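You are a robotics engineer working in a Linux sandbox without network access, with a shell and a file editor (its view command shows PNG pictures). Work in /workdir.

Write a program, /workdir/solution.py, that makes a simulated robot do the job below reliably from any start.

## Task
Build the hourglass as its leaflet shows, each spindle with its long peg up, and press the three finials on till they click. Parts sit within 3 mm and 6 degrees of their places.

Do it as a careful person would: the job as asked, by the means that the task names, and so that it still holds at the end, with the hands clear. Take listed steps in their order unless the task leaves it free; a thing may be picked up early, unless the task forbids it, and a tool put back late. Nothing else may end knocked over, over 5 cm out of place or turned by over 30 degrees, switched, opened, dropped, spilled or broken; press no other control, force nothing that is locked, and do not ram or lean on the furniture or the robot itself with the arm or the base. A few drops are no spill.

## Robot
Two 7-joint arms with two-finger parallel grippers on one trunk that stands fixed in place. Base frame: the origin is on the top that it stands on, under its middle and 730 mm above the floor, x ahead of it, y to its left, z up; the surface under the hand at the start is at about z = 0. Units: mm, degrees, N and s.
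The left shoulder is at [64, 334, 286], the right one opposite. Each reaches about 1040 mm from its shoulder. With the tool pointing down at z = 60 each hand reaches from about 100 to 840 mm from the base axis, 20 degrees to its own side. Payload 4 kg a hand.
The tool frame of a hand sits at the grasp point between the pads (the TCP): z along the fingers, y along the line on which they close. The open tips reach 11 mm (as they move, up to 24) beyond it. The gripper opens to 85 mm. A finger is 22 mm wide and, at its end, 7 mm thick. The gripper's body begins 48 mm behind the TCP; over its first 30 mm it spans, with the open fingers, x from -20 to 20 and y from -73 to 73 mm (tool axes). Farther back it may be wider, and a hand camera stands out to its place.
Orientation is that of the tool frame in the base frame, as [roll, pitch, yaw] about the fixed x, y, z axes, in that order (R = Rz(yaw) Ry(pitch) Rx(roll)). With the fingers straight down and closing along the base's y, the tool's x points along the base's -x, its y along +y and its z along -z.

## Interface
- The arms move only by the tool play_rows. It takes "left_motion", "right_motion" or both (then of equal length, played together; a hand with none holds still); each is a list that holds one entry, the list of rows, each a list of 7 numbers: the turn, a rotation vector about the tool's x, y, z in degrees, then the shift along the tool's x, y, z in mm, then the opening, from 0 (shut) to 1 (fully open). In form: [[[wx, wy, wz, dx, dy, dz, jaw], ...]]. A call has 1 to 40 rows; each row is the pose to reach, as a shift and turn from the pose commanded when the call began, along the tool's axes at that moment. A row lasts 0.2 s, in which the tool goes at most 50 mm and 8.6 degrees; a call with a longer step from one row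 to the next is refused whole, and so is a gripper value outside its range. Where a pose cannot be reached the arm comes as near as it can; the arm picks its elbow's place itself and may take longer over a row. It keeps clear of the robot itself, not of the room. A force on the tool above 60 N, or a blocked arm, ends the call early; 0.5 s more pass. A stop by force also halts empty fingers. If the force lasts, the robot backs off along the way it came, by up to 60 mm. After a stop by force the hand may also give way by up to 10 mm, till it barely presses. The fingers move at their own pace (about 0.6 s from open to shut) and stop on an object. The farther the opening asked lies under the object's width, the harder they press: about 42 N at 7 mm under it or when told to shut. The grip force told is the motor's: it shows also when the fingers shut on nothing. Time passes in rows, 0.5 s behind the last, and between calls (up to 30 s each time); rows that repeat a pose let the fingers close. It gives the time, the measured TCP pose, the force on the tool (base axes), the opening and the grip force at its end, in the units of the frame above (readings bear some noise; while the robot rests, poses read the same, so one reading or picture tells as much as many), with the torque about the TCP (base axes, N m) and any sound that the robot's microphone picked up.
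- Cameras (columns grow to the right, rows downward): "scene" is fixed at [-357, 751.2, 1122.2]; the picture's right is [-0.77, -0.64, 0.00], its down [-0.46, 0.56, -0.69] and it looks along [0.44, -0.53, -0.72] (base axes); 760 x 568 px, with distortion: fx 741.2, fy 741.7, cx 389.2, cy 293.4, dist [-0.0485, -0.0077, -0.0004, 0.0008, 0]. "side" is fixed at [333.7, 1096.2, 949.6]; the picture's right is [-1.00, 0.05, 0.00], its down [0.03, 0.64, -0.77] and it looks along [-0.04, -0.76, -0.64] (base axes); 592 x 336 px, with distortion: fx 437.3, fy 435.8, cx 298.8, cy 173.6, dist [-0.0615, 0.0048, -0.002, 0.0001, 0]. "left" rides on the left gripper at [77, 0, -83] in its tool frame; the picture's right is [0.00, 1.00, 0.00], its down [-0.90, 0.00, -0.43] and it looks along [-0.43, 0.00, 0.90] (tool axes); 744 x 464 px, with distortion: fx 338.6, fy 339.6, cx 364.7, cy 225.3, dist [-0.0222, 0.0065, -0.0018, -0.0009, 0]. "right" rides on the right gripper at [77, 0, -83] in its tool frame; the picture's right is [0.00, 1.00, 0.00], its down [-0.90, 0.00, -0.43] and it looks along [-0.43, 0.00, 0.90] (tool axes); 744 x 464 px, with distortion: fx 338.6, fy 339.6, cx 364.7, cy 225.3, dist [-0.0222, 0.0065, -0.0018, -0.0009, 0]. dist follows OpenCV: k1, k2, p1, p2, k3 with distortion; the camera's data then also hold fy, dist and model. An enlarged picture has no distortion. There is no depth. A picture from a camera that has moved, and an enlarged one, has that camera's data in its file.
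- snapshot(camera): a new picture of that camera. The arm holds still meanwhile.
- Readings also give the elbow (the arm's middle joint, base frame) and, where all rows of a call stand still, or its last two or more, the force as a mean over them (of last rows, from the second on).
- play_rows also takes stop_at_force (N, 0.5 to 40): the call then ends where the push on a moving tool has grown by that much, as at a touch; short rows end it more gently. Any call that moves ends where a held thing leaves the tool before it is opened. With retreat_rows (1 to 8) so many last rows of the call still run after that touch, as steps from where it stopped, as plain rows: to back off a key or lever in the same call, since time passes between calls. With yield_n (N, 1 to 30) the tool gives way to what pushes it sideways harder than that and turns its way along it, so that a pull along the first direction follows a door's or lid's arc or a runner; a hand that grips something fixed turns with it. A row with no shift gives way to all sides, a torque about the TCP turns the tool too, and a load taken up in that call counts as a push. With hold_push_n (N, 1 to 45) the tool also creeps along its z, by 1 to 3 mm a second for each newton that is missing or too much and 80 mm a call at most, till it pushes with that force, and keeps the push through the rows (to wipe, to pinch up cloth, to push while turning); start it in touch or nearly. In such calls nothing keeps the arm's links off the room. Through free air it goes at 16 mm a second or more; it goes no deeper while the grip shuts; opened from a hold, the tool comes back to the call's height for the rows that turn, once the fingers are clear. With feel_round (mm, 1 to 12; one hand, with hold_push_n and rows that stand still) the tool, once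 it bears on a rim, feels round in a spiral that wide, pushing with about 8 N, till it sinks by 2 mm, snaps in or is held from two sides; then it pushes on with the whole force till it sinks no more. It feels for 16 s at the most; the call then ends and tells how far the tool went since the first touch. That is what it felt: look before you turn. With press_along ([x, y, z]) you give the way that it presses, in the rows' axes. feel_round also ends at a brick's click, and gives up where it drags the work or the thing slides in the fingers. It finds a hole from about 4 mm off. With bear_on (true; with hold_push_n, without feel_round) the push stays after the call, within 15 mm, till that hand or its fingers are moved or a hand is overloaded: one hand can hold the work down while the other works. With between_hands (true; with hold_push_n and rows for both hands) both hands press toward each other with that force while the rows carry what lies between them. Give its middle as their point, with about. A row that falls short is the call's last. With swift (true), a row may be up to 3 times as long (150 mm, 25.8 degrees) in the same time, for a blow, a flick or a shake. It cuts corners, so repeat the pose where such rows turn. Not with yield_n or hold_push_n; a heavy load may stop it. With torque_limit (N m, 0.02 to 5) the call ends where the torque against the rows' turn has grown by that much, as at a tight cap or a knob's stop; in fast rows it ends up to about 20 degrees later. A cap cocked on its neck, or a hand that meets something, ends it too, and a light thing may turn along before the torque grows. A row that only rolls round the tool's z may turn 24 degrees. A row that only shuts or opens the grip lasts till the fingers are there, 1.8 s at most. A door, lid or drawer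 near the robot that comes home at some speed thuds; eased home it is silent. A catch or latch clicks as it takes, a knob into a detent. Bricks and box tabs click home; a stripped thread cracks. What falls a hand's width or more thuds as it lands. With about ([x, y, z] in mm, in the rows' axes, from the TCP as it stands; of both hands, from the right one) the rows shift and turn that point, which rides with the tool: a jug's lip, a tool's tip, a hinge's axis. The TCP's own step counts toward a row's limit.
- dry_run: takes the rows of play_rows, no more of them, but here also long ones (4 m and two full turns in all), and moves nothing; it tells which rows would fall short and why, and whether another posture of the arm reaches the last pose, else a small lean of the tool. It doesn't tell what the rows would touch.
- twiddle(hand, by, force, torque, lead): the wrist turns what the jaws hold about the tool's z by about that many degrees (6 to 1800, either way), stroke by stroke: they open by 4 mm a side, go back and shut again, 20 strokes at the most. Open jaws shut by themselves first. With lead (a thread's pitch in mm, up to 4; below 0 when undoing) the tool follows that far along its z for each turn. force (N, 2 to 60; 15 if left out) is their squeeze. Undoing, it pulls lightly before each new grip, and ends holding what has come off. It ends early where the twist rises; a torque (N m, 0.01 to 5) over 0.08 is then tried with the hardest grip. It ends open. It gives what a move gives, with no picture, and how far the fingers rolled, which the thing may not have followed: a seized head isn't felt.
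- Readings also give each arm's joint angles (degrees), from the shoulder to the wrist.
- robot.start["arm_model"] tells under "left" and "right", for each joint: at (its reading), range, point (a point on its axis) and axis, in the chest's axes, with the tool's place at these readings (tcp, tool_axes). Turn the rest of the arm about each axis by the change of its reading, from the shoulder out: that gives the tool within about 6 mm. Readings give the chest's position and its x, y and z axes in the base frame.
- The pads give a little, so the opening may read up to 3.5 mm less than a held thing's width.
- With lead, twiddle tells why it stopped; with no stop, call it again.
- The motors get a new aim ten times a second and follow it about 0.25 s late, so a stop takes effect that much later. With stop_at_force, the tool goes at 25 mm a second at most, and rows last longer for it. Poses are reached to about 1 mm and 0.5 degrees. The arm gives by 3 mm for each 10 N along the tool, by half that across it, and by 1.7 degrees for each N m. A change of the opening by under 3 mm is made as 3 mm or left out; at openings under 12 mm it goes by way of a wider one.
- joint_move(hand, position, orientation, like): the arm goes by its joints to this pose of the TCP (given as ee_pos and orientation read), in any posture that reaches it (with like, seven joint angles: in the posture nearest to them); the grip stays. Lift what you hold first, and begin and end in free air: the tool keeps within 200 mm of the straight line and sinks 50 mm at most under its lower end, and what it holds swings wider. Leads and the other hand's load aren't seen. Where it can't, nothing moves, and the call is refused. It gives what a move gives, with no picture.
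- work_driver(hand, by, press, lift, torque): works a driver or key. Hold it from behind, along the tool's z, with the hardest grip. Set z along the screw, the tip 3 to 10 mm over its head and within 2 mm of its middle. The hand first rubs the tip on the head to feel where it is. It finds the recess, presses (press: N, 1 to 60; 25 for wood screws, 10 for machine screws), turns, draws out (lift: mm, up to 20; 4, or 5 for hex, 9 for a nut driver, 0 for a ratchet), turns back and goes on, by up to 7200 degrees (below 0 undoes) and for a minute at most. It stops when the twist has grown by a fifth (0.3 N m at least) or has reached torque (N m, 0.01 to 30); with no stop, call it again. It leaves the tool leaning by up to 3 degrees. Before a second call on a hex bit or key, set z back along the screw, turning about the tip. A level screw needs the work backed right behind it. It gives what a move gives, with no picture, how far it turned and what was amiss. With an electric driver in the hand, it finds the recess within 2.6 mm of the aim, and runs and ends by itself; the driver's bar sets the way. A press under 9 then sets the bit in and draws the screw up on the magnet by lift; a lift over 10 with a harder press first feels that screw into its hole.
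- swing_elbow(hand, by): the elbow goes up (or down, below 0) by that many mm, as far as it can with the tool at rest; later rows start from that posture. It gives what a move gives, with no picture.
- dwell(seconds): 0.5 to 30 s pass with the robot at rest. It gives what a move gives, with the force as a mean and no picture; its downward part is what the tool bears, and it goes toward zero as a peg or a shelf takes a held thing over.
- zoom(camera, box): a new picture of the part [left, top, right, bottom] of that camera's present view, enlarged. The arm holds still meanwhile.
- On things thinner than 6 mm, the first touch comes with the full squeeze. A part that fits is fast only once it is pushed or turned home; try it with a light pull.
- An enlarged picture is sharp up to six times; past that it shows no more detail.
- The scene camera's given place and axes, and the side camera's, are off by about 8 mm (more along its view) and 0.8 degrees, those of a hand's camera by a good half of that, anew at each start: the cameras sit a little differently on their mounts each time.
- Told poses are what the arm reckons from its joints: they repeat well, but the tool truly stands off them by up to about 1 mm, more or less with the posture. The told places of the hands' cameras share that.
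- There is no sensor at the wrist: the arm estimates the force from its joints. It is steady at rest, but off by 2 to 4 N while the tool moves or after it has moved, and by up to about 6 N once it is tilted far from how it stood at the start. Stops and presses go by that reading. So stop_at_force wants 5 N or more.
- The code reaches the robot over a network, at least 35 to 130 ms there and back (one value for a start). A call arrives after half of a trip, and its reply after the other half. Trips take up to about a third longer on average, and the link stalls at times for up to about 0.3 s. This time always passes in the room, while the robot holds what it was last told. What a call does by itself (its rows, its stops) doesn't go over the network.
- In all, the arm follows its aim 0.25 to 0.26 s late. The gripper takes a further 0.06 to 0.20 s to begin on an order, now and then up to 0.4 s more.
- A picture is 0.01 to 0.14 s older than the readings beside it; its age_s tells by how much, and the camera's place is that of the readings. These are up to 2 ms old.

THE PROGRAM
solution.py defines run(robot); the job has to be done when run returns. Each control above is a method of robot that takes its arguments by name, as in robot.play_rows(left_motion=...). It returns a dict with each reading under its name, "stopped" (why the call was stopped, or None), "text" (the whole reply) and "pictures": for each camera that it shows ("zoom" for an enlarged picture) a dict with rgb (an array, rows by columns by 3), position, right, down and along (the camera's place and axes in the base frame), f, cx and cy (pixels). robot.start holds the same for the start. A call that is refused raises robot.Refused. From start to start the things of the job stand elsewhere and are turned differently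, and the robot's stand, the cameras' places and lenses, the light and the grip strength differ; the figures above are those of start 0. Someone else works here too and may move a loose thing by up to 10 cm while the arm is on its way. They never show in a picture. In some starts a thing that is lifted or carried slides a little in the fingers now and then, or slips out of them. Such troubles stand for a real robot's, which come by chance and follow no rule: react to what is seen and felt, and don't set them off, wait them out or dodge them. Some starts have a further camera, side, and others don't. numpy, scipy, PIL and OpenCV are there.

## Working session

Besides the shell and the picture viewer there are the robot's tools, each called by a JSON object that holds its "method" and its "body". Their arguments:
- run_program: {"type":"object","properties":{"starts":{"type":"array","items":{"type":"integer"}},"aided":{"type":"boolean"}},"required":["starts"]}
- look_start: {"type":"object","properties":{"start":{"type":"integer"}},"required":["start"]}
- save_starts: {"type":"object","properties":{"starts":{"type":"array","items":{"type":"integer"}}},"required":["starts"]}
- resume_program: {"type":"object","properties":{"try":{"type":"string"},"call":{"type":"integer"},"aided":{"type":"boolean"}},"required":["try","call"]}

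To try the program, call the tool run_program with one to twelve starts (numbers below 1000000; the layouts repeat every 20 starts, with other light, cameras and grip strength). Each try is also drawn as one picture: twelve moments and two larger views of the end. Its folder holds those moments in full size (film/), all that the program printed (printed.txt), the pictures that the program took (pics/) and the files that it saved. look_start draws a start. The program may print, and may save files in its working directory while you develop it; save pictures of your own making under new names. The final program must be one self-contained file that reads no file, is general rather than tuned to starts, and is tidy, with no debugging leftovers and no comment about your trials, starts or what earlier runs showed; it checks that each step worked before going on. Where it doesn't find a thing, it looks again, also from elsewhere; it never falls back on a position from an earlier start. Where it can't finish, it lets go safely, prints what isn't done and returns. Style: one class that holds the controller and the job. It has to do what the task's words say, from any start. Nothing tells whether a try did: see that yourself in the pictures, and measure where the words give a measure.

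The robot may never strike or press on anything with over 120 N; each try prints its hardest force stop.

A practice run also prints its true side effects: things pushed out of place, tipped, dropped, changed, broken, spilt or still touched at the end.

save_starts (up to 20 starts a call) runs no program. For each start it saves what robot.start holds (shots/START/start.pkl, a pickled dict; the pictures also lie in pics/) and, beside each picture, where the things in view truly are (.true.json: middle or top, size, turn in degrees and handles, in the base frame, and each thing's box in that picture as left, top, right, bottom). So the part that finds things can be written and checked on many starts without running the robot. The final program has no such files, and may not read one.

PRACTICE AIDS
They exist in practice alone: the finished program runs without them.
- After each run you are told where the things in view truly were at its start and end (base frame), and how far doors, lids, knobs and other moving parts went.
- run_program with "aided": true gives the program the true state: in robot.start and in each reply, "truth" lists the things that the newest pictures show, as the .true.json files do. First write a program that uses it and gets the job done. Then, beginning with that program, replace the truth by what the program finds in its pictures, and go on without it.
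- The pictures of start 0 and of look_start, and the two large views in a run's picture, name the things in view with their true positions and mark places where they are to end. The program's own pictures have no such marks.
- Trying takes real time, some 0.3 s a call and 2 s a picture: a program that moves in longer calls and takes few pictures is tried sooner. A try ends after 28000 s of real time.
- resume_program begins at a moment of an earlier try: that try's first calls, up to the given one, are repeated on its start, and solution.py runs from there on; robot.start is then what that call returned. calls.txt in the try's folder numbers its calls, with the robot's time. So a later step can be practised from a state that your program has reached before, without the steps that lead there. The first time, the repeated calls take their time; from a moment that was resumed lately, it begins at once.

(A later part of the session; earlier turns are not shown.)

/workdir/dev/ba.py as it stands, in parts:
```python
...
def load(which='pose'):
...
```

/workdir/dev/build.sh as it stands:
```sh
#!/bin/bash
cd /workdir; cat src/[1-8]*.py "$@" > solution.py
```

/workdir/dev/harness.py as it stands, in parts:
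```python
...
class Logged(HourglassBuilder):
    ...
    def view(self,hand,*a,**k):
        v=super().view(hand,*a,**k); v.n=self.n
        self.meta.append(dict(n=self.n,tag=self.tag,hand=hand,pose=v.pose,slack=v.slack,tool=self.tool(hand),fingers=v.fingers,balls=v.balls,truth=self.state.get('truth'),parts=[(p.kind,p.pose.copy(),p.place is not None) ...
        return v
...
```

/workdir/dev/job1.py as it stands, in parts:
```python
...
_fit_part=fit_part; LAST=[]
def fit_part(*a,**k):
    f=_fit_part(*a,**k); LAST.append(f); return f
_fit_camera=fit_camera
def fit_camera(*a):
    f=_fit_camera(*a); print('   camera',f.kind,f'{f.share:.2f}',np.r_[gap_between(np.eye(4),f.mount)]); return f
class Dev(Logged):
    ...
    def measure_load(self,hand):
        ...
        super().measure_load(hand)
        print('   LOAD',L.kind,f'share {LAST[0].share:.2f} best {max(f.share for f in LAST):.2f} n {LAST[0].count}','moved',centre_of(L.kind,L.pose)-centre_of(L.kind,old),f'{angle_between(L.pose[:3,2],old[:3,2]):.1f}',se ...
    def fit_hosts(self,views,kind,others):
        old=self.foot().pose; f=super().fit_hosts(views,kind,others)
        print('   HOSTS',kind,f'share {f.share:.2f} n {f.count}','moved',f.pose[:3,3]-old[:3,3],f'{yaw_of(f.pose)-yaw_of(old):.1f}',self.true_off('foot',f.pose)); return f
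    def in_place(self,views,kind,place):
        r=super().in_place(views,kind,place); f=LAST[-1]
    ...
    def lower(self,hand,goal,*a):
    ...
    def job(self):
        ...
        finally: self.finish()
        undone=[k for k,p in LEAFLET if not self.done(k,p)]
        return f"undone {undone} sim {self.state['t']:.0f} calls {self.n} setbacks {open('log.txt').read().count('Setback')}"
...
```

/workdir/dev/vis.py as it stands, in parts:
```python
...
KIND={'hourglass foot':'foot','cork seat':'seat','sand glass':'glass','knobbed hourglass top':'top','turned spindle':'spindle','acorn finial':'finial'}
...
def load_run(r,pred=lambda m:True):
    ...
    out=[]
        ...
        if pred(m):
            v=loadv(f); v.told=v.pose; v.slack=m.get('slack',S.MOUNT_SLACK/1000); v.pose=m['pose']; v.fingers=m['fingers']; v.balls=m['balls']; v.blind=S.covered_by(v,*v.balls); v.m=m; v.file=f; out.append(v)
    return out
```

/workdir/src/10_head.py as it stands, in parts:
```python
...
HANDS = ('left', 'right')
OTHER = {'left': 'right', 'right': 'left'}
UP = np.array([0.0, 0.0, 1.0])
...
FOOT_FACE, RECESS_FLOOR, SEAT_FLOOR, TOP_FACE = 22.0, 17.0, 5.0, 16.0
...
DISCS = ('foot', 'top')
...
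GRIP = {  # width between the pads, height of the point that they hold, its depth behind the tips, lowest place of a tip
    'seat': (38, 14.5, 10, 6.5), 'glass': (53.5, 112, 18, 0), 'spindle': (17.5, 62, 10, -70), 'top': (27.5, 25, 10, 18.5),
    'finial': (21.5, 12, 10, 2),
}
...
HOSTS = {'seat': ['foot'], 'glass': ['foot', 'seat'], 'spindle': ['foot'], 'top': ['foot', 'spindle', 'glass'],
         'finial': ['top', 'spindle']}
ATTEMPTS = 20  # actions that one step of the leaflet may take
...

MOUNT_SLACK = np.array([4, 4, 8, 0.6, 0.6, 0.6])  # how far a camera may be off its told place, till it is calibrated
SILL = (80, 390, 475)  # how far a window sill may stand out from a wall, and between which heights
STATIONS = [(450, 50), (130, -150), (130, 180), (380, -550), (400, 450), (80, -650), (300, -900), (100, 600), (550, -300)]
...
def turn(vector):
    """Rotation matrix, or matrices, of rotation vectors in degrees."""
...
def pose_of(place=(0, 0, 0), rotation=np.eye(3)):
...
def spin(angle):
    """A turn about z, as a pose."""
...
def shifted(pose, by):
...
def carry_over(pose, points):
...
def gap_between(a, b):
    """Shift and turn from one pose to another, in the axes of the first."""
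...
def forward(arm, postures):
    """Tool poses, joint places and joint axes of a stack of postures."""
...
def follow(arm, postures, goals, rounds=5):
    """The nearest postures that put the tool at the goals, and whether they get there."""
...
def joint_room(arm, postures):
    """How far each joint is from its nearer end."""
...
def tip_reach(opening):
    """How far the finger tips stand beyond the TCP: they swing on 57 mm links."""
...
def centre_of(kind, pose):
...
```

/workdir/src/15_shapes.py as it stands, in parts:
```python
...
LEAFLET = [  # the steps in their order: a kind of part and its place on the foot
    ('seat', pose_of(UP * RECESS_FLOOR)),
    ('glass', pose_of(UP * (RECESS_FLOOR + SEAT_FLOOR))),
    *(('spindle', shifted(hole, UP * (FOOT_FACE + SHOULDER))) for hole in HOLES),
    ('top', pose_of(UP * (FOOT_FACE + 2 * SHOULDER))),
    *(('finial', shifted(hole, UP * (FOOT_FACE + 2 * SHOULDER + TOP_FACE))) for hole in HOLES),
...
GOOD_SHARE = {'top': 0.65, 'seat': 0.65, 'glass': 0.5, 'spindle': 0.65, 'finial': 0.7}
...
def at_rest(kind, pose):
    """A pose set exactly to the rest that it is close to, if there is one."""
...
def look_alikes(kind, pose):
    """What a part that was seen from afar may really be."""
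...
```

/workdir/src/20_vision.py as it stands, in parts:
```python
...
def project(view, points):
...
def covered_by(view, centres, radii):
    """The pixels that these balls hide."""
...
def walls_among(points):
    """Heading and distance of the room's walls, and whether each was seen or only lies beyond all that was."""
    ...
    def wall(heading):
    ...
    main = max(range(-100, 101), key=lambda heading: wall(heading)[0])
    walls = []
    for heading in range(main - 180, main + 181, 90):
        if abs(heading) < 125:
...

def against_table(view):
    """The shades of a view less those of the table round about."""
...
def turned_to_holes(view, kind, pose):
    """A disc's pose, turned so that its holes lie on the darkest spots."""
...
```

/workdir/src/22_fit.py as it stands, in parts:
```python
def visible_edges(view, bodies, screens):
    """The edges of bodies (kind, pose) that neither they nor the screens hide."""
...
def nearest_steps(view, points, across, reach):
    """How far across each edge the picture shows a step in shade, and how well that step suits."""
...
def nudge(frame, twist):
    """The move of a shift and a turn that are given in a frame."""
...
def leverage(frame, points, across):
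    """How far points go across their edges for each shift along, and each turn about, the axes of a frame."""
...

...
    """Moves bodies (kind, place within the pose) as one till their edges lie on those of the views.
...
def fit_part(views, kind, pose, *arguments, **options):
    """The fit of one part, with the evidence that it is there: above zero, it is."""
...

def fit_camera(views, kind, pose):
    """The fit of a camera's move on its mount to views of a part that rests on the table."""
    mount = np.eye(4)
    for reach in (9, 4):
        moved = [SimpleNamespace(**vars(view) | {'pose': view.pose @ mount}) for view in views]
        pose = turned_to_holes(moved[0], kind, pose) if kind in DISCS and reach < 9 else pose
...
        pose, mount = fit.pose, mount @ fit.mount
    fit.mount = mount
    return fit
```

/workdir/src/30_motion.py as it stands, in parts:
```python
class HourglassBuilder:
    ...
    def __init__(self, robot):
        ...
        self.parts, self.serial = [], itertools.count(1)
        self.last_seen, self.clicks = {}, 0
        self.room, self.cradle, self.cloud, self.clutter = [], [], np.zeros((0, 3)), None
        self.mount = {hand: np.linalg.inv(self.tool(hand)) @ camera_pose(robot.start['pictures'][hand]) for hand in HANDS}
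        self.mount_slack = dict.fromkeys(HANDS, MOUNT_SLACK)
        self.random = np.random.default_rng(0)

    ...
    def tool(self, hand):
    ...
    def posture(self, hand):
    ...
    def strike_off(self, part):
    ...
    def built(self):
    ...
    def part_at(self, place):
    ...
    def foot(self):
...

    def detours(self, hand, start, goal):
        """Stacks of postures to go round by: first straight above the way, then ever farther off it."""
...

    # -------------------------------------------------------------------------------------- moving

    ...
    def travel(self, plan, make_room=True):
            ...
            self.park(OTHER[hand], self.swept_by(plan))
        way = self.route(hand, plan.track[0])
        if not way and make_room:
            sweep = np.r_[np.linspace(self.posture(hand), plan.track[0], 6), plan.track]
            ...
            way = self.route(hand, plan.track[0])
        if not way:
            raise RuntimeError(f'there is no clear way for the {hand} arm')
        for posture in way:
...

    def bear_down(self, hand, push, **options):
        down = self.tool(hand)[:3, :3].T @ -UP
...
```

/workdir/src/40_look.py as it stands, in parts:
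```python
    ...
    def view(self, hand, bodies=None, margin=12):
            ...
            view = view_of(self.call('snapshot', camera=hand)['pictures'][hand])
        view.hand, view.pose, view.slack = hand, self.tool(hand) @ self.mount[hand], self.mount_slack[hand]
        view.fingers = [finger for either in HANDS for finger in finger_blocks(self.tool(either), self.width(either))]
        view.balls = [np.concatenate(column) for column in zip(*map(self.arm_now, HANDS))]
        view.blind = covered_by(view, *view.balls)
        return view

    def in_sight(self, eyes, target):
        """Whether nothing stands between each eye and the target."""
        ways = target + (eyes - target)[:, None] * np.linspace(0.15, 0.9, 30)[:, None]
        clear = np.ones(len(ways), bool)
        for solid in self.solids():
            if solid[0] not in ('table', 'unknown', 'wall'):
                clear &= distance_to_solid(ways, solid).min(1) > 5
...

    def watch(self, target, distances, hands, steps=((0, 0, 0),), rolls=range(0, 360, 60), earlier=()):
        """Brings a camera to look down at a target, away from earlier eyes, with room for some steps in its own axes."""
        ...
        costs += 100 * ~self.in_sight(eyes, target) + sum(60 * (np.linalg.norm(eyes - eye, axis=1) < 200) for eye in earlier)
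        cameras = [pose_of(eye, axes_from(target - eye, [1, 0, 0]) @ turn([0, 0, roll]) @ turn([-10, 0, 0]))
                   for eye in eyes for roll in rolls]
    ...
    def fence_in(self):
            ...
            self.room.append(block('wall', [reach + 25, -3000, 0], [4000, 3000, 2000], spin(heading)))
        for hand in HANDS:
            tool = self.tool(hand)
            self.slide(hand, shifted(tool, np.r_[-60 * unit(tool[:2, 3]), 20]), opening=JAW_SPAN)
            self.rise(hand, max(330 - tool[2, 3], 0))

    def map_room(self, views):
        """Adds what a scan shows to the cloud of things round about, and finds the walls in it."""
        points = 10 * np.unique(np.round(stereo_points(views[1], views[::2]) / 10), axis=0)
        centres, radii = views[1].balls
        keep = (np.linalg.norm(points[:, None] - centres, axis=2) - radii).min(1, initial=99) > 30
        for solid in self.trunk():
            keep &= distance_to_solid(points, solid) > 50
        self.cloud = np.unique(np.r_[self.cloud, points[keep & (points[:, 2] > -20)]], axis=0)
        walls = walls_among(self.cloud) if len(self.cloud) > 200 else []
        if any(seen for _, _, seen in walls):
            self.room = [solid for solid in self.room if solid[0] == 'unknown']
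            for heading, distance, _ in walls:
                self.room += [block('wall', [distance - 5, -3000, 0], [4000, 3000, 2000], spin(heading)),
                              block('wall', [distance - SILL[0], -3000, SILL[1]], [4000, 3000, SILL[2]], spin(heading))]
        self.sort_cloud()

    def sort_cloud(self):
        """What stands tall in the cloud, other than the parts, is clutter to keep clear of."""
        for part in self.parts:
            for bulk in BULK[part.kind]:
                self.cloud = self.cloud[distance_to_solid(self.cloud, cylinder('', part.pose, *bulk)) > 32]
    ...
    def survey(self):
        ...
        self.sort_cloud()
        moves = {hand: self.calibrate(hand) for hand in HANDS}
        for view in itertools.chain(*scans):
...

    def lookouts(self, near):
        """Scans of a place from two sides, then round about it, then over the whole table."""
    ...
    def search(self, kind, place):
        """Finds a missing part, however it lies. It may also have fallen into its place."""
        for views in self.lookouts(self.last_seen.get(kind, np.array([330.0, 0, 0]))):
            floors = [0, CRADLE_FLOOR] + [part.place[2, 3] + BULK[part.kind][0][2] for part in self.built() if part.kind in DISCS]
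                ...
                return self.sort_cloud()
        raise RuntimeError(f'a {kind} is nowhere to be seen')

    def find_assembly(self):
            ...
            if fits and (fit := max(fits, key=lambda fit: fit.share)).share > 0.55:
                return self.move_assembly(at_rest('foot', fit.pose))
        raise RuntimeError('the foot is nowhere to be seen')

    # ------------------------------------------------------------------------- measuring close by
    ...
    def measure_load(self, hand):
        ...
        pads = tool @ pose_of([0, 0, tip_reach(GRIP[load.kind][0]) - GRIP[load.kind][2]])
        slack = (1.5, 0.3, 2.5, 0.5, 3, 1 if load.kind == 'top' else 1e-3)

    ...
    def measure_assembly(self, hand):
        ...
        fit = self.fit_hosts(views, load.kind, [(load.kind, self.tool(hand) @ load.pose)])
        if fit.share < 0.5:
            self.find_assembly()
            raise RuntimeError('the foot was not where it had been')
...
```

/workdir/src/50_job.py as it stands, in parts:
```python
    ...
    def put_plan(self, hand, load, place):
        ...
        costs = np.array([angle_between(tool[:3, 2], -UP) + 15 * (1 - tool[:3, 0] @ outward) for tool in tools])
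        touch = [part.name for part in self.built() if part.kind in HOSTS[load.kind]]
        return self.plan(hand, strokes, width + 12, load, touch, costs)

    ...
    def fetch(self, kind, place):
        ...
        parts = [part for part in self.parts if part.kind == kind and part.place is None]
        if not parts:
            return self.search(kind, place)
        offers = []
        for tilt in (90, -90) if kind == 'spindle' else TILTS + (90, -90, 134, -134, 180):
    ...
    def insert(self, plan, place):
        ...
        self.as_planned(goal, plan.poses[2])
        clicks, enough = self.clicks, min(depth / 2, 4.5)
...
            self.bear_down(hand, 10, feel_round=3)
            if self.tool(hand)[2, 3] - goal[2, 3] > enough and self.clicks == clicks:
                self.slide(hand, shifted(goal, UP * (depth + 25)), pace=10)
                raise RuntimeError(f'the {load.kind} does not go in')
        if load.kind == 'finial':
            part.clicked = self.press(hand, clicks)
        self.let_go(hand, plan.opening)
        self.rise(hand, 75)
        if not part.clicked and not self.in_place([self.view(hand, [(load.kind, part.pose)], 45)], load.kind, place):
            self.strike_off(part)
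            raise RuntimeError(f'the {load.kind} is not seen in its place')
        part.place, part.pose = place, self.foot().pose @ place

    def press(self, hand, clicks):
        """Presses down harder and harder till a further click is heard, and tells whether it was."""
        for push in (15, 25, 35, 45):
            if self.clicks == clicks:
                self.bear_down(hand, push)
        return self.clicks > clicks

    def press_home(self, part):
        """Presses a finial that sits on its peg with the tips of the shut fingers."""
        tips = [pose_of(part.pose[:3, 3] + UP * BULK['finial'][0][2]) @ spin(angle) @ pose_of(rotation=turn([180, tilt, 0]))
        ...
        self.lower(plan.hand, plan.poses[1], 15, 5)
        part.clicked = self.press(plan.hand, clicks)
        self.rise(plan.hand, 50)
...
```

View /workdir/v/a.png

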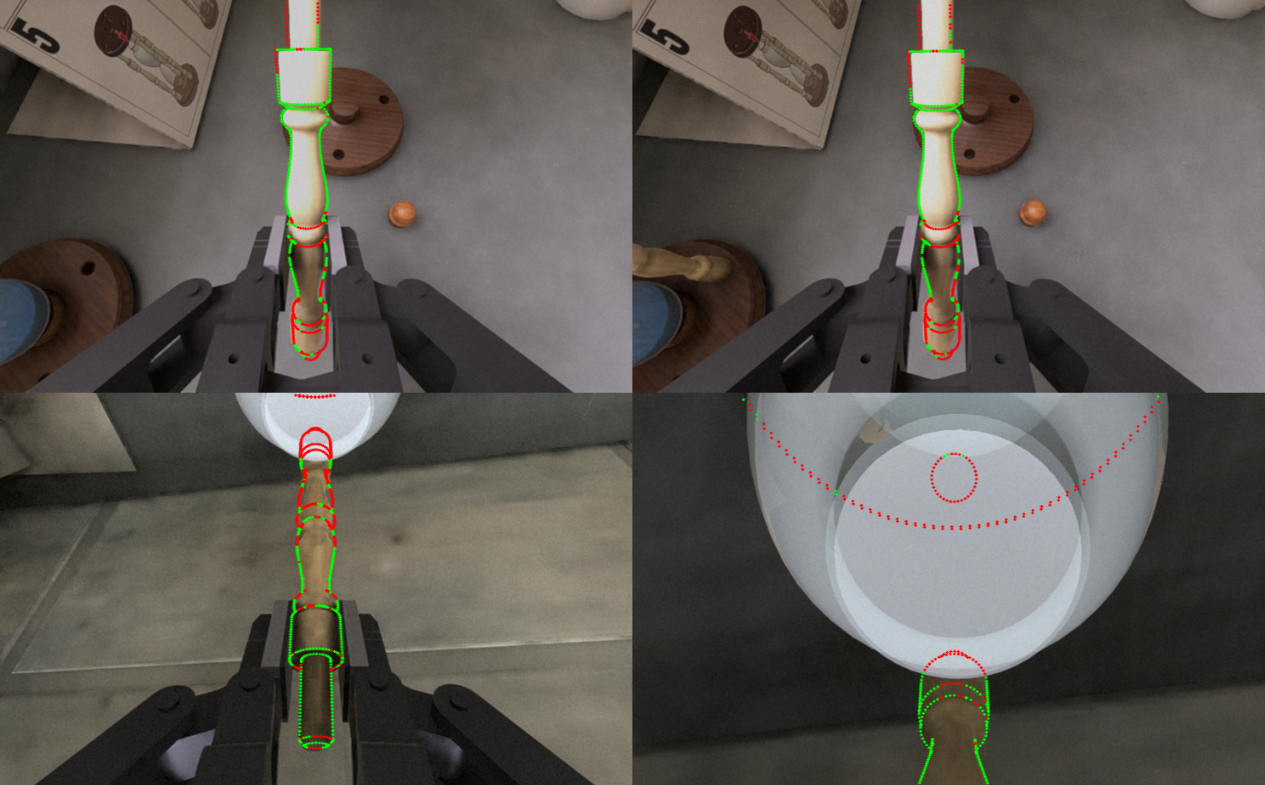

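```bash
cd /workdir && export OMP_NUM_THREADS=1 && dev/build.sh && cat > dev/t6.py <<'EOF'
from vis import *
MID={'foot':11,'seat':7,'glass':72,'top':16,'spindle':7.5,'finial':12.5}
def scaled(v,sc,pose): return SimpleNamespace(**vars(v)|{'lens':v.lens*np.array([[sc,1,1],[1,sc,1],[1,1,1]]),'pose':pose})
rows=[]
for r in sys.argv[1:]:
    V=load_run(r,lambda m:m['tag'] in('calibrate','insert'))
    for hand in S.HANDS:
        cal=[v for v in V if v.m['tag']=='calibrate' and v.m['hand']==hand][-4:]
        m0=np.linalg.inv(cal[0].m['tool'])@cal[0].pose
        kind,pose,_=min(cal[0].m['parts'],key=lambda p:sum(np.linalg.norm(S.project(v,S.centre_of(*p[:2]))-[372,232]) for v in cal))
        loads=[v for v in V if v.m['tag']=='insert' and v.m['hand']==hand and v.m['load']][::2]
        for sc in (1,1.008,1.016):
            f=max((S.fit_camera([scaled(v,sc,v.pose) for v in cal],*b) for b in S.look_alikes(kind,pose)),key=lambda f:f.share)
            out=[]
            for v in loads:
                k,lp=v.m['load']; tool=v.m['tool']; w=scaled(v,sc,tool@m0@f.mount); pads=tool@S.pose_of([0,0,S.tip_reach(S.GRIP[k][0])-S.GRIP[k][2]])
                g=max((S.fit_part([w],k,tool@lp,(1.5,.6,2.5,.5,3,1 if k=='top' else 1e-3),frame=pads,reach=re) for re in(1.2,3)),key=lambda g:g.share)
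                c=S.carry_over(g.pose,[0,0,MID[k]]); ts=[t for t in v.m['truth'] if KIND.get(t['name'])==k]; t=min(ts,key=lambda t:np.linalg.norm(t['centre']-c))
                e=(c-t['centre'])@tool[:3,:3]
                if np.linalg.norm(e)<5: rows.append((sc,k,*e,g.share))
            print(r[5:],hand,sc,f.kind,f'{f.share:.3f}',np.r_[S.gap_between(np.eye(4),f.mount)],flush=True)
pickle.dump(rows,open(f'v/t6_{sys.argv[1][-2:]}.pkl','wb'))
EOF
python dev/t6.py runs/012_start{1,4} > v/o1 & python dev/t6.py runs/012_start{13,14} > v/o2; wait; cat v/o1 v/o2 | cut -c1-100; python - <<'EOF'
import pickle,glob,numpy as np
np.set_printoptions(precision=2,suppress=True)
R=sum((pickle.load(open(f,'rb')) for f in glob.glob('v/t6_*.pkl')),[])
for k in 'seat glass spindle top finial'.split():
    for sc in (1,1.008,1.016):
        A=np.array([r[2:] for r in R if r[:2]==(sc,k)]); print(k,sc,len(A),A.mean(0),A.std(0))
EOF
```

```text
012_start1 left 1 foot 0.786 [ 4.1   1.3  -2.6   0.17 -0.01  0.06]
012_start1 left 1.008 foot 0.787 [ 4.11  1.68 -4.34  0.25 -0.04  0.26]
012_start1 left 1.016 foot 0.782 [ 4.16  2.05 -6.08  0.33 -0.08  0.39]
012_start1 right 1 foot 0.788 [ 4.42 -2.67  8.7   0.52 -0.48 -0.  ]
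012_start1 right 1.008 foot 0.792 [ 4.47 -2.31  7.02  0.6  -0.52  0.19]
012_start1 right 1.016 foot 0.788 [ 4.52 -1.97  5.36  0.67 -0.56  0.41]
012_start4 left 1 foot 0.770 [-1.32  4.27  3.11 -0.41  0.2  -0.13]
012_start4 left 1.008 foot 0.777 [-1.31  4.74  1.38 -0.3   0.19 -0.07]
012_start4 left 1.016 foot 0.768 [-1.31  5.2  -0.36 -0.2   0.18 -0.01]
012_start4 right 1 top 0.793 [ 0.73 -0.77  6.13  0.07  0.14  0.26]
012_start4 right 1.008 top 0.798 [ 0.75 -0.44  4.39  0.14  0.13  0.28]
012_start4 right 1.016 top 0.795 [ 0.76 -0.09  2.67  0.22  0.13  0.29]
012_start13 left 1 foot 0.792 [ 2.65  3.64  2.57  0.21 -0.26 -0.34]
012_start13 left 1.008 foot 0.796 [ 2.64  3.99  0.87  0.29 -0.28 -0.19]
012_start13 left 1.016 foot 0.789 [ 2.64  4.31 -0.83  0.36 -0.3  -0.09]
012_start13 right 1 foot 0.805 [-1.75  1.44 -0.28  0.05  0.56 -0.63]
012_start13 right 1.008 foot 0.811 [-1.8   1.81 -2.02  0.13  0.49 -0.2 ]
012_start13 right 1.016 foot 0.807 [-1.79  2.13 -3.79  0.21  0.44  0.06]
012_start14 left 1 spindle 0.852 [-4.52  0.47  6.95  0.03  0.39 -0.85]
012_start14 left 1.008 spindle 0.853 [-4.32  0.83  5.26  0.11  0.4  -1.14]
012_start14 left 1.016 spindle 0.848 [-4.1   1.23  3.55  0.2   0.42 -1.52]
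012_start14 right 1 spindle 0.858 [-0.23 -5.71 -3.01  0.13  0.3   0.97]
012_start14 right 1.008 spindle 0.861 [-0.11 -5.4  -4.85  0.19  0.23  1.23]
012_start14 right 1.016 spindle 0.857 [ 0.02 -5.09 -6.68  0.26  0.17  1.44]
seat 1 4 [-0.33  0.12  1.44  0.83] [0.73 0.61 0.58 0.03]
seat 1.008 4 [-0.17 -0.04  0.72  0.83] [0.74 0.49 0.61 0.03]
seat 1.016 4 [-0.   -0.15  0.01  0.83] [0.73 0.43 0.63 0.03]
glass 1 4 [ 0.09 -0.11  0.98  0.69] [0.52 0.25 0.63 0.06]
glass 1.008 4 [ 0.29 -0.22  0.11  0.69] [0.54 0.21 0.65 0.06]
glass 1.016 4 [ 0.5  -0.31 -0.75  0.69] [0.55 0.19 0.67 0.07]
spindle 1 13 [-0.97  0.04  1.89  0.77] [0.52 0.38 0.69 0.03]
spindle 1.008 13 [-0.74 -0.08  1.06  0.76] [0.57 0.35 0.84 0.04]
spindle 1.016 13 [-0.45 -0.16  0.31  0.75] [0.71 0.34 1.13 0.07]
top 1 4 [ 0.09 -0.11  0.64  0.82] [0.75 0.22 0.46 0.01]
top 1.008 4 [ 0.27 -0.28 -0.06  0.83] [0.77 0.14 0.48 0.02]
top 1.016 4 [ 0.47 -0.39 -0.74  0.83] [0.79 0.16 0.51 0.02]
finial 1 12 [-0.2  -0.11  1.21  0.83] [0.43 0.56 0.67 0.03]
finial 1.008 12 [-0.08 -0.28  0.49  0.83] [0.41 0.48 0.62 0.03]
finial 1.016 12 [ 0.09 -0.4  -0.27  0.83] [0.42 0.43 0.65 0.03]
```

```bash
cd /workdir && cat > dev/ed.py <<'EOF'
def sub(f,a,b):
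    f=f if '/' in f else __import__('glob').glob(f'/workdir/src/{f}*.py')[0]
    s=open(f).read(); assert s.count(a)==1,(f,s.count(a),a); open(f,'w').write(s.replace(a,b))
def between(f,a,b,new):
    f=f if '/' in f else __import__('glob').glob(f'/workdir/src/{f}*.py')[0]
    s=open(f).read(); i=s.index(a); j=s.index(b,i+1) if b else len(s); open(f,'w').write(s[:i]+new+s[j:])
EOF
python - <<'EOF'
import sys; sys.path.insert(0,'dev')
from ed import *
between('10','MOUNT_SLACK =','SILL = (',"""CAMERA_SLACK = np.array([4, 4, 8, 0.6, 0.6, 0.6, 0.01])  # how far its told place, turn and focal length may be off
""")
# walls
between('20',"    walls = []\n    for heading in range(main","def against_table",'''    low, walls = np.unique(np.round(points[points[:, 2] < 380, :2], -1), axis=0), []
    for heading in range(main - 180, main + 181, 90):
        if abs(heading) < 125:
            score, distance = wall(heading)
            seen = np.quantile(low @ turn([0, 0, heading])[:2, 0], 0.97)
            walls.append((heading, distance, True) if score > 50 and distance > seen - 60 else (heading, seen + 200, False))
    return walls


''')
# camera correction
between('22','def fit_bodies(','def fit_part(','''def corrected(view, change):
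    """A view with its camera shifted and turned on its mount, and its focal length stretched."""
    lens = view.lens @ np.diag([1 + change[6], 1 + change[6], 1])
    return SimpleNamespace(**vars(view) | {'pose': view.pose @ nudge(np.eye(4), change[:6]), 'lens': lens})


def fit_bodies(views, bodies, pose, slack, screens=(), reach=3.0, frame=None):
    """Moves bodies (kind, place within the pose) as one till their edges lie on those of the views.

    slack: how far they may shift along, and turn about, the axes of the frame (the base's axes at the first body's
    centre, if none is given). The views tell the same of their camera.
    Gives the new pose, the camera's correction, and the count and the share of the edges that were found.
    """
    frame = pose_of(centre_of(bodies[0][0], pose @ bodies[0][1])) if frame is None else frame
    change, spread = np.zeros(13), np.r_[slack, views[0].slack]
    for reach in np.r_[np.geomspace(reach, 0.5, 5), 0.5, 0.5]:
        moved, effects, misses, weights = nudge(frame, change[:6]) @ pose, [], [], []
        for view in (corrected(view, change[6:]) for view in views):
            points, across = visible_edges(view, [(kind, moved @ place) for kind, place in bodies], list(screens))
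            if len(points) < 15:
                return SimpleNamespace(pose=pose, correction=np.zeros(7), count=0, share=0.0)
            stretch = ((points - view.pose[:3, 3]) @ view.pose[:3, :2] * (across @ view.pose[:3, :2])).sum(1)
            effects.append(np.c_[leverage(frame, points, across), -leverage(view.pose, points, across), stretch])
            for column, values in zip((misses, weights), nearest_steps(view, points, across, reach)):
                column.append(values)
        effects, misses, weights = np.concatenate(effects) * spread, np.concatenate(misses), np.concatenate(weights)
        weighted = effects.T * weights / reach ** 2
        change += spread * np.linalg.solve(weighted @ effects + np.eye(13), weighted @ misses - change / spread)
    return SimpleNamespace(pose=nudge(frame, change[:6]) @ pose, correction=change[6:], count=len(weights), share=weights.mean())


''')
between('22','def fit_camera(',None,'''def fit_camera(views, kind, pose):
    """The fit of a camera's correction to views of a part that rests on the table."""
    correction = np.zeros(7)
    for reach in (9, 4, 2):
        moved = [corrected(view, correction) for view in views]
        pose = turned_to_holes(moved[0], kind, pose) if kind in DISCS and reach < 9 else pose
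        fit = fit_part(moved, kind, at_rest(kind, pose), (8, 8, 0.02, 0.02, 0.02, 4), reach=reach)
        pose, correction = fit.pose, correction + fit.correction
    fit.correction = correction
    return fit
''')
sub('30',"        self.mount_slack = dict.fromkeys(HANDS, MOUNT_SLACK)\n","        self.correction = {}\n")
sub('30',"self.last_seen, self.clicks = {}, 0","self.last_seen, self.clicks, self.vain_searches, self.foot_confirmed = {}, 0, 0, False")
sub('40',"view.pose, view.slack = hand, self.tool(hand) @ self.mount[hand], self.mount_slack[hand]","view.pose, view.slack = hand, self.tool(hand) @ self.mount[hand], CAMERA_SLACK")
sub('40',"""        view.blind = covered_by(view, *view.balls)
        return view
""","""        view.blind = covered_by(view, *view.balls)
        return self.calibrated(view)

    def calibrated(self, view):
        if view.hand in self.correction:
            view = corrected(view, self.correction[view.hand])
            view.slack = CAMERA_SLACK / 1000
        return view
""")
sub('40',"rolls=range(0, 360, 60), earlier=()):","rolls=range(0, 360, 60), aside=0, earlier=()):")
sub('40',"@ turn([-10, 0, 0]))","@ turn([-10, aside, 0]))")
between('40',"        moves = {hand: self.calibrate","    def lookouts(",'''        for hand in HANDS:
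            self.calibrate(hand)
        self.parts, self.cradle = [], []
        self.note_parts([list(map(self.calibrated, views)) for views in scans], usual, (0.5, 0.1))
        self.sort_cloud()

    def calibrate(self, hand):
        """Finds how a camera differs from what is told of it, from views of one part all round."""
        home, fits = [330, self.arms[hand].shoulder[1] / 2, 0], []
        dislike = {'foot': 0, 'top': 0, 'spindle': 250, 'seat': 300, 'finial': 400, 'glass': 600}
        for part in sorted(self.parts, key=lambda part: np.linalg.norm(part.pose[:3, 3] - home) + dislike[part.kind]):
            views = []
            for roll, distance, aside in ((0, 170, 20), (90, 290, -25), (180, 170, -20), (270, 290, 25)):
                if self.watch(centre_of(part.kind, part.pose), (distance, distance + 50), [hand],
                              rolls=(roll - 20, roll, roll + 20), aside=aside):
                    views.append(self.view(hand, [(part.kind, part.pose)], 25))
            if len(views) > 2:
                fits += [fit_camera(views, *body) for body in look_alikes(part.kind, part.pose)]
            if any(fit.share > 0.7 for fit in fits) or len(fits) > 5:
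                break
        if not any(fit.share > 0.55 for fit in fits):
            raise RuntimeError(f'the {hand} camera cannot be calibrated')
        self.correction[hand] = max(fits, key=lambda fit: fit.share).correction

''')
sub('40',"self.lookouts(self.last_seen.get(kind, np.array([330.0, 0, 0])))","self.lookouts(self.last_seen.pop(kind, np.array([330.0, 0, 0])))")
sub('40',"""        raise RuntimeError(f'a {kind} is nowhere to be seen')
""","""        self.vain_searches += 1
        raise RuntimeError(f'a {kind} is nowhere to be seen')
""")
sub('40',"""                return self.move_assembly(at_rest('foot', fit.pose))
""","""                return self.move_assembly(at_rest('foot', fit.pose))
        self.vain_searches += 1
""")
between('40',"        slack = (1.5, 0.3, 2.5","    def fit_hosts(",'''        slack = (1.5, 0.6, 2.5, 0.5, 3, 1 if load.kind == 'top' else 1e-3)

        def best_of(sags, swings, reaches):
            poses = [shifted(nudge(pads, [0, 0, 0, 0, swing, 0]) @ tool @ load.pose, -UP * sag) for sag in sags for swing in swings]
            fits = (fit_part(views, load.kind, pose, slack, reach=reach, frame=pads) for pose in poses for reach in reaches)
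            return max(fits, key=lambda fit: fit.evidence)

        fit = best_of([0], (0, 5, -5), (1.2, 3))
        if fit.share < GOOD_SHARE[load.kind]:
            slid = best_of((0, -5, 5, 10, 18), (0, 10, -10, 20, -20, 32, -32, 45, -45), [3])
            fit = slid if slid.share > fit.share + 0.03 else fit
        if fit.evidence > 0:
            load.pose = np.linalg.inv(tool) @ fit.pose

''')
between('40',"        if fit.share < 0.5:\n            self.find_assembly()","    def in_place(",'''        if fit.share > 0.5:
            self.move_assembly(fit.pose)
        elif not self.foot_confirmed:
            self.find_assembly()
            self.foot_confirmed = True
            raise RuntimeError('the foot had to be looked for')
        self.foot_confirmed = False

''')
# routing
between('30',"    def detours(","    # -------------------------------------------------------------------------------------- moving",'''    def detours(self, hand, start, goal, trees):
        """Stacks of postures to go round by: straight above the way, then ever farther off it and off the ways found."""
        arm = self.arms[hand]
        line = np.tile(np.linspace(start, goal, 5), (5, 1))
        raised = forward(arm, line)[0]
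        raised[:, 2, 3] += np.repeat([30, 60, 100, 150, 220], 5)
        postures, arrived = follow(arm, line, raised, 8)
        yield postures[arrived]
        for spread in (8, 15, 25, 40, 60):
            yield start + (goal - start) * self.random.uniform(0, 1, (120, 1)) + self.random.normal(0, spread, (120, 7))
            reached = [way[-1] for way in min(trees, key=len)]
            yield self.random.choice(reached, 120) + self.random.normal(0, spread / 2, (120, 7))

    def route(self, hand, goal, margin):
        """Postures that lead to the goal along clear straight lines in joint space, or None."""
        arm, start, other = self.arms[hand], self.posture(hand), self.arm_now(OTHER[hand])

        def gaps(postures):
            return self.clearance(hand, postures, self.jaw[hand], self.load[hand], other=other)

        ends = np.array([start, goal])
        at_ends = gaps(ends)

        def clear(a, b):
            line = np.linspace(a, b, 2 + int(np.abs(b - a) @ [1, 1, 0.8, 0.8, 0.5, 0.5, 0.2] / 3))
            wanted = np.minimum(margin, (at_ends - 3 + np.abs(line[:, None] - ends).max(2) * margin / 50).min(1))
            return all((gaps(line[some]) >= wanted[some]).all() for some in (slice(None, None, 6), slice(None)))

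        def length(*way):
            return np.linalg.norm(np.diff(way, axis=0) * [1, 1, 1, 1, 0.7, 0.7, 0.3], axis=1).sum()

        def reach(tree, via):
            nearest = sorted(tree[1:], key=lambda way: length(way[-1], via))[:2]
            return next((way + [via] for way in tree[:1] + nearest if clear(way[-1], via)), None)

        if clear(start, goal):
            return [goal]
        trees = [[start]], [[goal]]
        for vias in self.detours(hand, start, goal, trees):
            vias = vias[joint_room(arm, vias).min(1) > 6]
            for via in sorted(vias[gaps(vias) > margin + 5], key=lambda via: length(start, via, goal))[:25] if len(vias) else []:
                leaving, arriving = (reach(tree, via) for tree in trees)
                if leaving and arriving:
                    return leaving[1:] + arriving[-2::-1]
                for tree, way in zip(trees, (leaving, arriving)):
                    tree += [way] if way else []
        return None

''')
between('30',"        way = self.route(hand, plan.track[0])\n        if not way and make_room","        if not way:\n            raise",'''        way = self.route(hand, plan.track[0], 25)
        if not way and make_room:
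            sweep = np.r_[np.linspace(self.posture(hand), plan.track[0], 6), plan.track]
            self.park(OTHER[hand], self.swept_by(SimpleNamespace(**vars(plan) | {'track': sweep})))
            way = self.route(hand, plan.track[0], 25)
        way = way or self.route(hand, plan.track[0], 12)
''')
between('30',"    def bear_down(",None,'''    def bear_down(self, hand, push, goal=None, **options):
        down = self.tool(hand)[:3, :3].T @ -UP
        self.slide(hand, goal, wait=4, hold_push_n=push, press_along=down.tolist(), **options)
''')
# job
sub('50',"""        touch = [part.name for part in self.built() if part.kind in HOSTS[load.kind]]
""","""        if load.kind == 'spindle' and strokes:
            eyes = np.array([(stroke[0] @ self.mount[hand])[:3, 3] for stroke in strokes])
            marks = [carry_over(self.foot().pose @ spin(angle), [58, 0, FOOT_FACE]) for angle in range(0, 360, 45)]
            costs += 120 * np.mean([~self.in_sight(eyes, mark) for mark in marks], 0)
        touch = [part.name for part in self.built() if part.kind in HOSTS[load.kind]]
""")
sub('50',"""        if not parts:
            return self.search(kind, place)
""","""        if not parts or kind in self.last_seen:
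            return self.search(kind, place)
""")
between('50',"        clicks, enough = self.clicks","    def press_home(",'''        clicks, enough = self.clicks, min(depth / 2, 4.5)
        if self.lower(hand, goal, depth + 5, 6) > enough and self.clicks == clicks:
            self.bear_down(hand, 10, feel_round=3)
            if self.tool(hand)[2, 3] - goal[2, 3] > enough and self.clicks == clicks:
                self.slide(hand, shifted(goal, UP * (depth + 25)), pace=10)
                raise RuntimeError(f'the {load.kind} does not go in')
        if load.kind == 'finial':
            self.press(hand, clicks, (15, 25))
        self.let_go(hand, plan.opening)
        self.rise(hand, 75)
        part.clicked = load.kind == 'finial' and self.clicks > clicks
        if not part.clicked and not self.in_place([self.view(hand, [(load.kind, part.pose)], 45)], load.kind, place):
            self.strike_off(part)
            raise RuntimeError(f'the {load.kind} is not seen in its place')
        part.place, part.pose = place, self.foot().pose @ place

    def press(self, hand, clicks, pushes):
        """Presses down on one spot, harder and harder, till more than so many clicks have been heard."""
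        spot = self.tool(hand)
        for push in pushes:
            if self.clicks == clicks:
                self.bear_down(hand, push, shifted(spot, UP * (self.tool(hand)[2, 3] - spot[2, 3])))

''')
between('50',"        part.clicked = self.press(plan.hand, clicks)",None,'''        self.press(plan.hand, clicks, (15, 25, 35, 45))
        self.rise(plan.hand, 60)
        part.clicked = self.clicks > clicks
        if not part.clicked:
            raise RuntimeError('the finial does not click')

    def advance(self, kind, place):
        """Does the next thing that a step of the leaflet needs."""
        hand = next((hand for hand in HANDS if self.load[hand]), None)
        if not self.foot():
            self.search('foot', np.eye(4))
        elif not hand:
            self.fetch(kind, place)
        elif plan := self.put_plan(hand, self.load[hand], place):
            self.insert(plan, place)
        elif kind != 'spindle' or not self.hand_over(hand, place):
            self.set_down(hand)

    def persist(self, attempts, done, action, *arguments):
        """Repeats an action, whatever setbacks it meets, till something is done. Tells whether it is."""
        for _ in range(attempts):
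            if done():
                break
            try:
                action(*arguments)
            except (RuntimeError, self.robot.Refused) as setback:
                print(f'Setback: {setback}.')
        return done()

    def build(self):
        self.survey()
        for kind, place in LEAFLET:
            self.persist(ATTEMPTS, lambda: self.part_at(place) or self.vain_searches > 2, self.advance, kind, place)
            if not (part := self.part_at(place)):
                return
            if kind == 'finial':
                self.persist(3, lambda: part.clicked, self.press_home, part)

    def undone(self):
        return [kind for kind, place in LEAFLET
                if not (part := self.part_at(place)) or kind == 'finial' and not part.clicked]

    def finish(self):
        """Sets down what is still held, takes the hands away and tells how the job stands."""
        for hand in HANDS:
            self.persist(5, lambda: not self.load[hand], self.set_down, hand)
            self.persist(3, lambda: self.tool(hand)[2, 3] > 350, self.park, hand)
        print('Not done: ' + ', '.join(self.undone()) + '.' if self.undone() else 'The hourglass is built.')
''')
sub('dev/job1.py',"np.r_[gap_between(np.eye(4),f.mount)]","f.correction*[1,1,1,1,1,1,100]")
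sub('dev/job1.py',"undone=[k for k,p in LEAFLET if not self.done(k,p)]","undone=self.undone()")
sub('dev/job1.py',"f'share {LAST[0].share:.2f} best {max(f.share for f in LAST):.2f} n {LAST[0].count}'","f'share {max(f.share for f in LAST[:6]):.2f} best {max(f.share for f in LAST):.2f} n {LAST[0].count}'")
sub('dev/harness.py',"pose=v.pose,slack=v.slack,","pose=v.pose,lens=v.lens,slack=v.slack,")
sub('dev/vis.py',"v.slack=m.get('slack',S.MOUNT_SLACK/1000); ","v.slack=np.r_[m['slack'],m['slack'][0]/400][:7]; v.lens=m.get('lens',v.lens); v.hand=m['hand']; ")
EOF
dev/build.sh; export OMP_NUM_THREADS=1; cat > dev/t7.py <<'EOF'
from vis import *
for r in sys.argv[1:]:
    d=pickle.load(open(r+'/moves.pkl','rb')); print(r,[(h,round(x),s) for h,x,s in S.walls_among(d['cloud'])])
    V=load_run(r,lambda m:m['tag'] in('calibrate',))
    for hand in S.HANDS:
        cal=[v for v in V if v.m['hand']==hand][-4:]
        kind,pose,_=min(cal[0].m['parts'],key=lambda p:sum(np.linalg.norm(S.project(v,S.centre_of(*p[:2]))-[372,232]) for v in cal))
        f=max((S.fit_camera(cal,*b) for b in S.look_alikes(kind,pose)),key=lambda f:f.share); print('  ',hand,f.kind,f'{f.share:.3f}',f.correction*[1,1,1,1,1,1,100])
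EOF
python dev/t7.py runs/012_start{1,4,8} > v/o1 & python dev/t7.py runs/012_start{11,13,14} > v/o2; wait; cat v/o1 v/o2
```

```text
runs/012_start1 [(-90, 855, True), (0, 745, True), (90, 1440, False)]
   left foot 0.788 [ 4.09  1.58 -4.03  0.23 -0.03  0.22  0.65]
   right foot 0.792 [ 4.46 -2.33  6.84  0.6  -0.51  0.17  0.88]
runs/012_start4 [(-90, 895, True), (0, 755, True), (90, 1170, False)]
   left foot 0.777 [-1.32  4.73  1.38 -0.3   0.2  -0.1   0.8 ]
   right top 0.799 [ 0.75 -0.39  4.22  0.15  0.13  0.3   0.88]
runs/012_start8 [(-45, 1160, True), (45, 550, True)]
   left spindle 0.840 [-1.95  2.71 -5.74  0.51  0.31 -0.28  0.63]
   right foot 0.746 [ -1.19  -0.64 -10.16   0.16   0.06   1.53   0.5 ]
runs/012_start11 [(-91, 840, True), (-1, 760, True), (89, 1150, False)]
   left top 0.753 [ 2.18  4.92 -6.19  0.3  -0.13  0.72  0.72]
   right top 0.744 [0.99 0.59 0.5  0.19 0.3  0.33 0.78]
runs/012_start13 [(-90, 950, True), (0, 750, True), (90, 1530, False)]
   left foot 0.796 [ 2.63  3.91  1.18  0.27 -0.27 -0.24  0.65]
   right foot 0.811 [-1.81  1.85 -2.27  0.14  0.49 -0.22  0.91]
runs/012_start14 [(-90, 1170, False), (0, 755, True), (90, 1230, False)]
   left spindle 0.853 [-4.41  0.68  6.12  0.07  0.43 -1.18  0.39]
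   right spindle 0.861 [-0.1  -5.43 -4.74  0.19  0.2   1.46  0.75]
```

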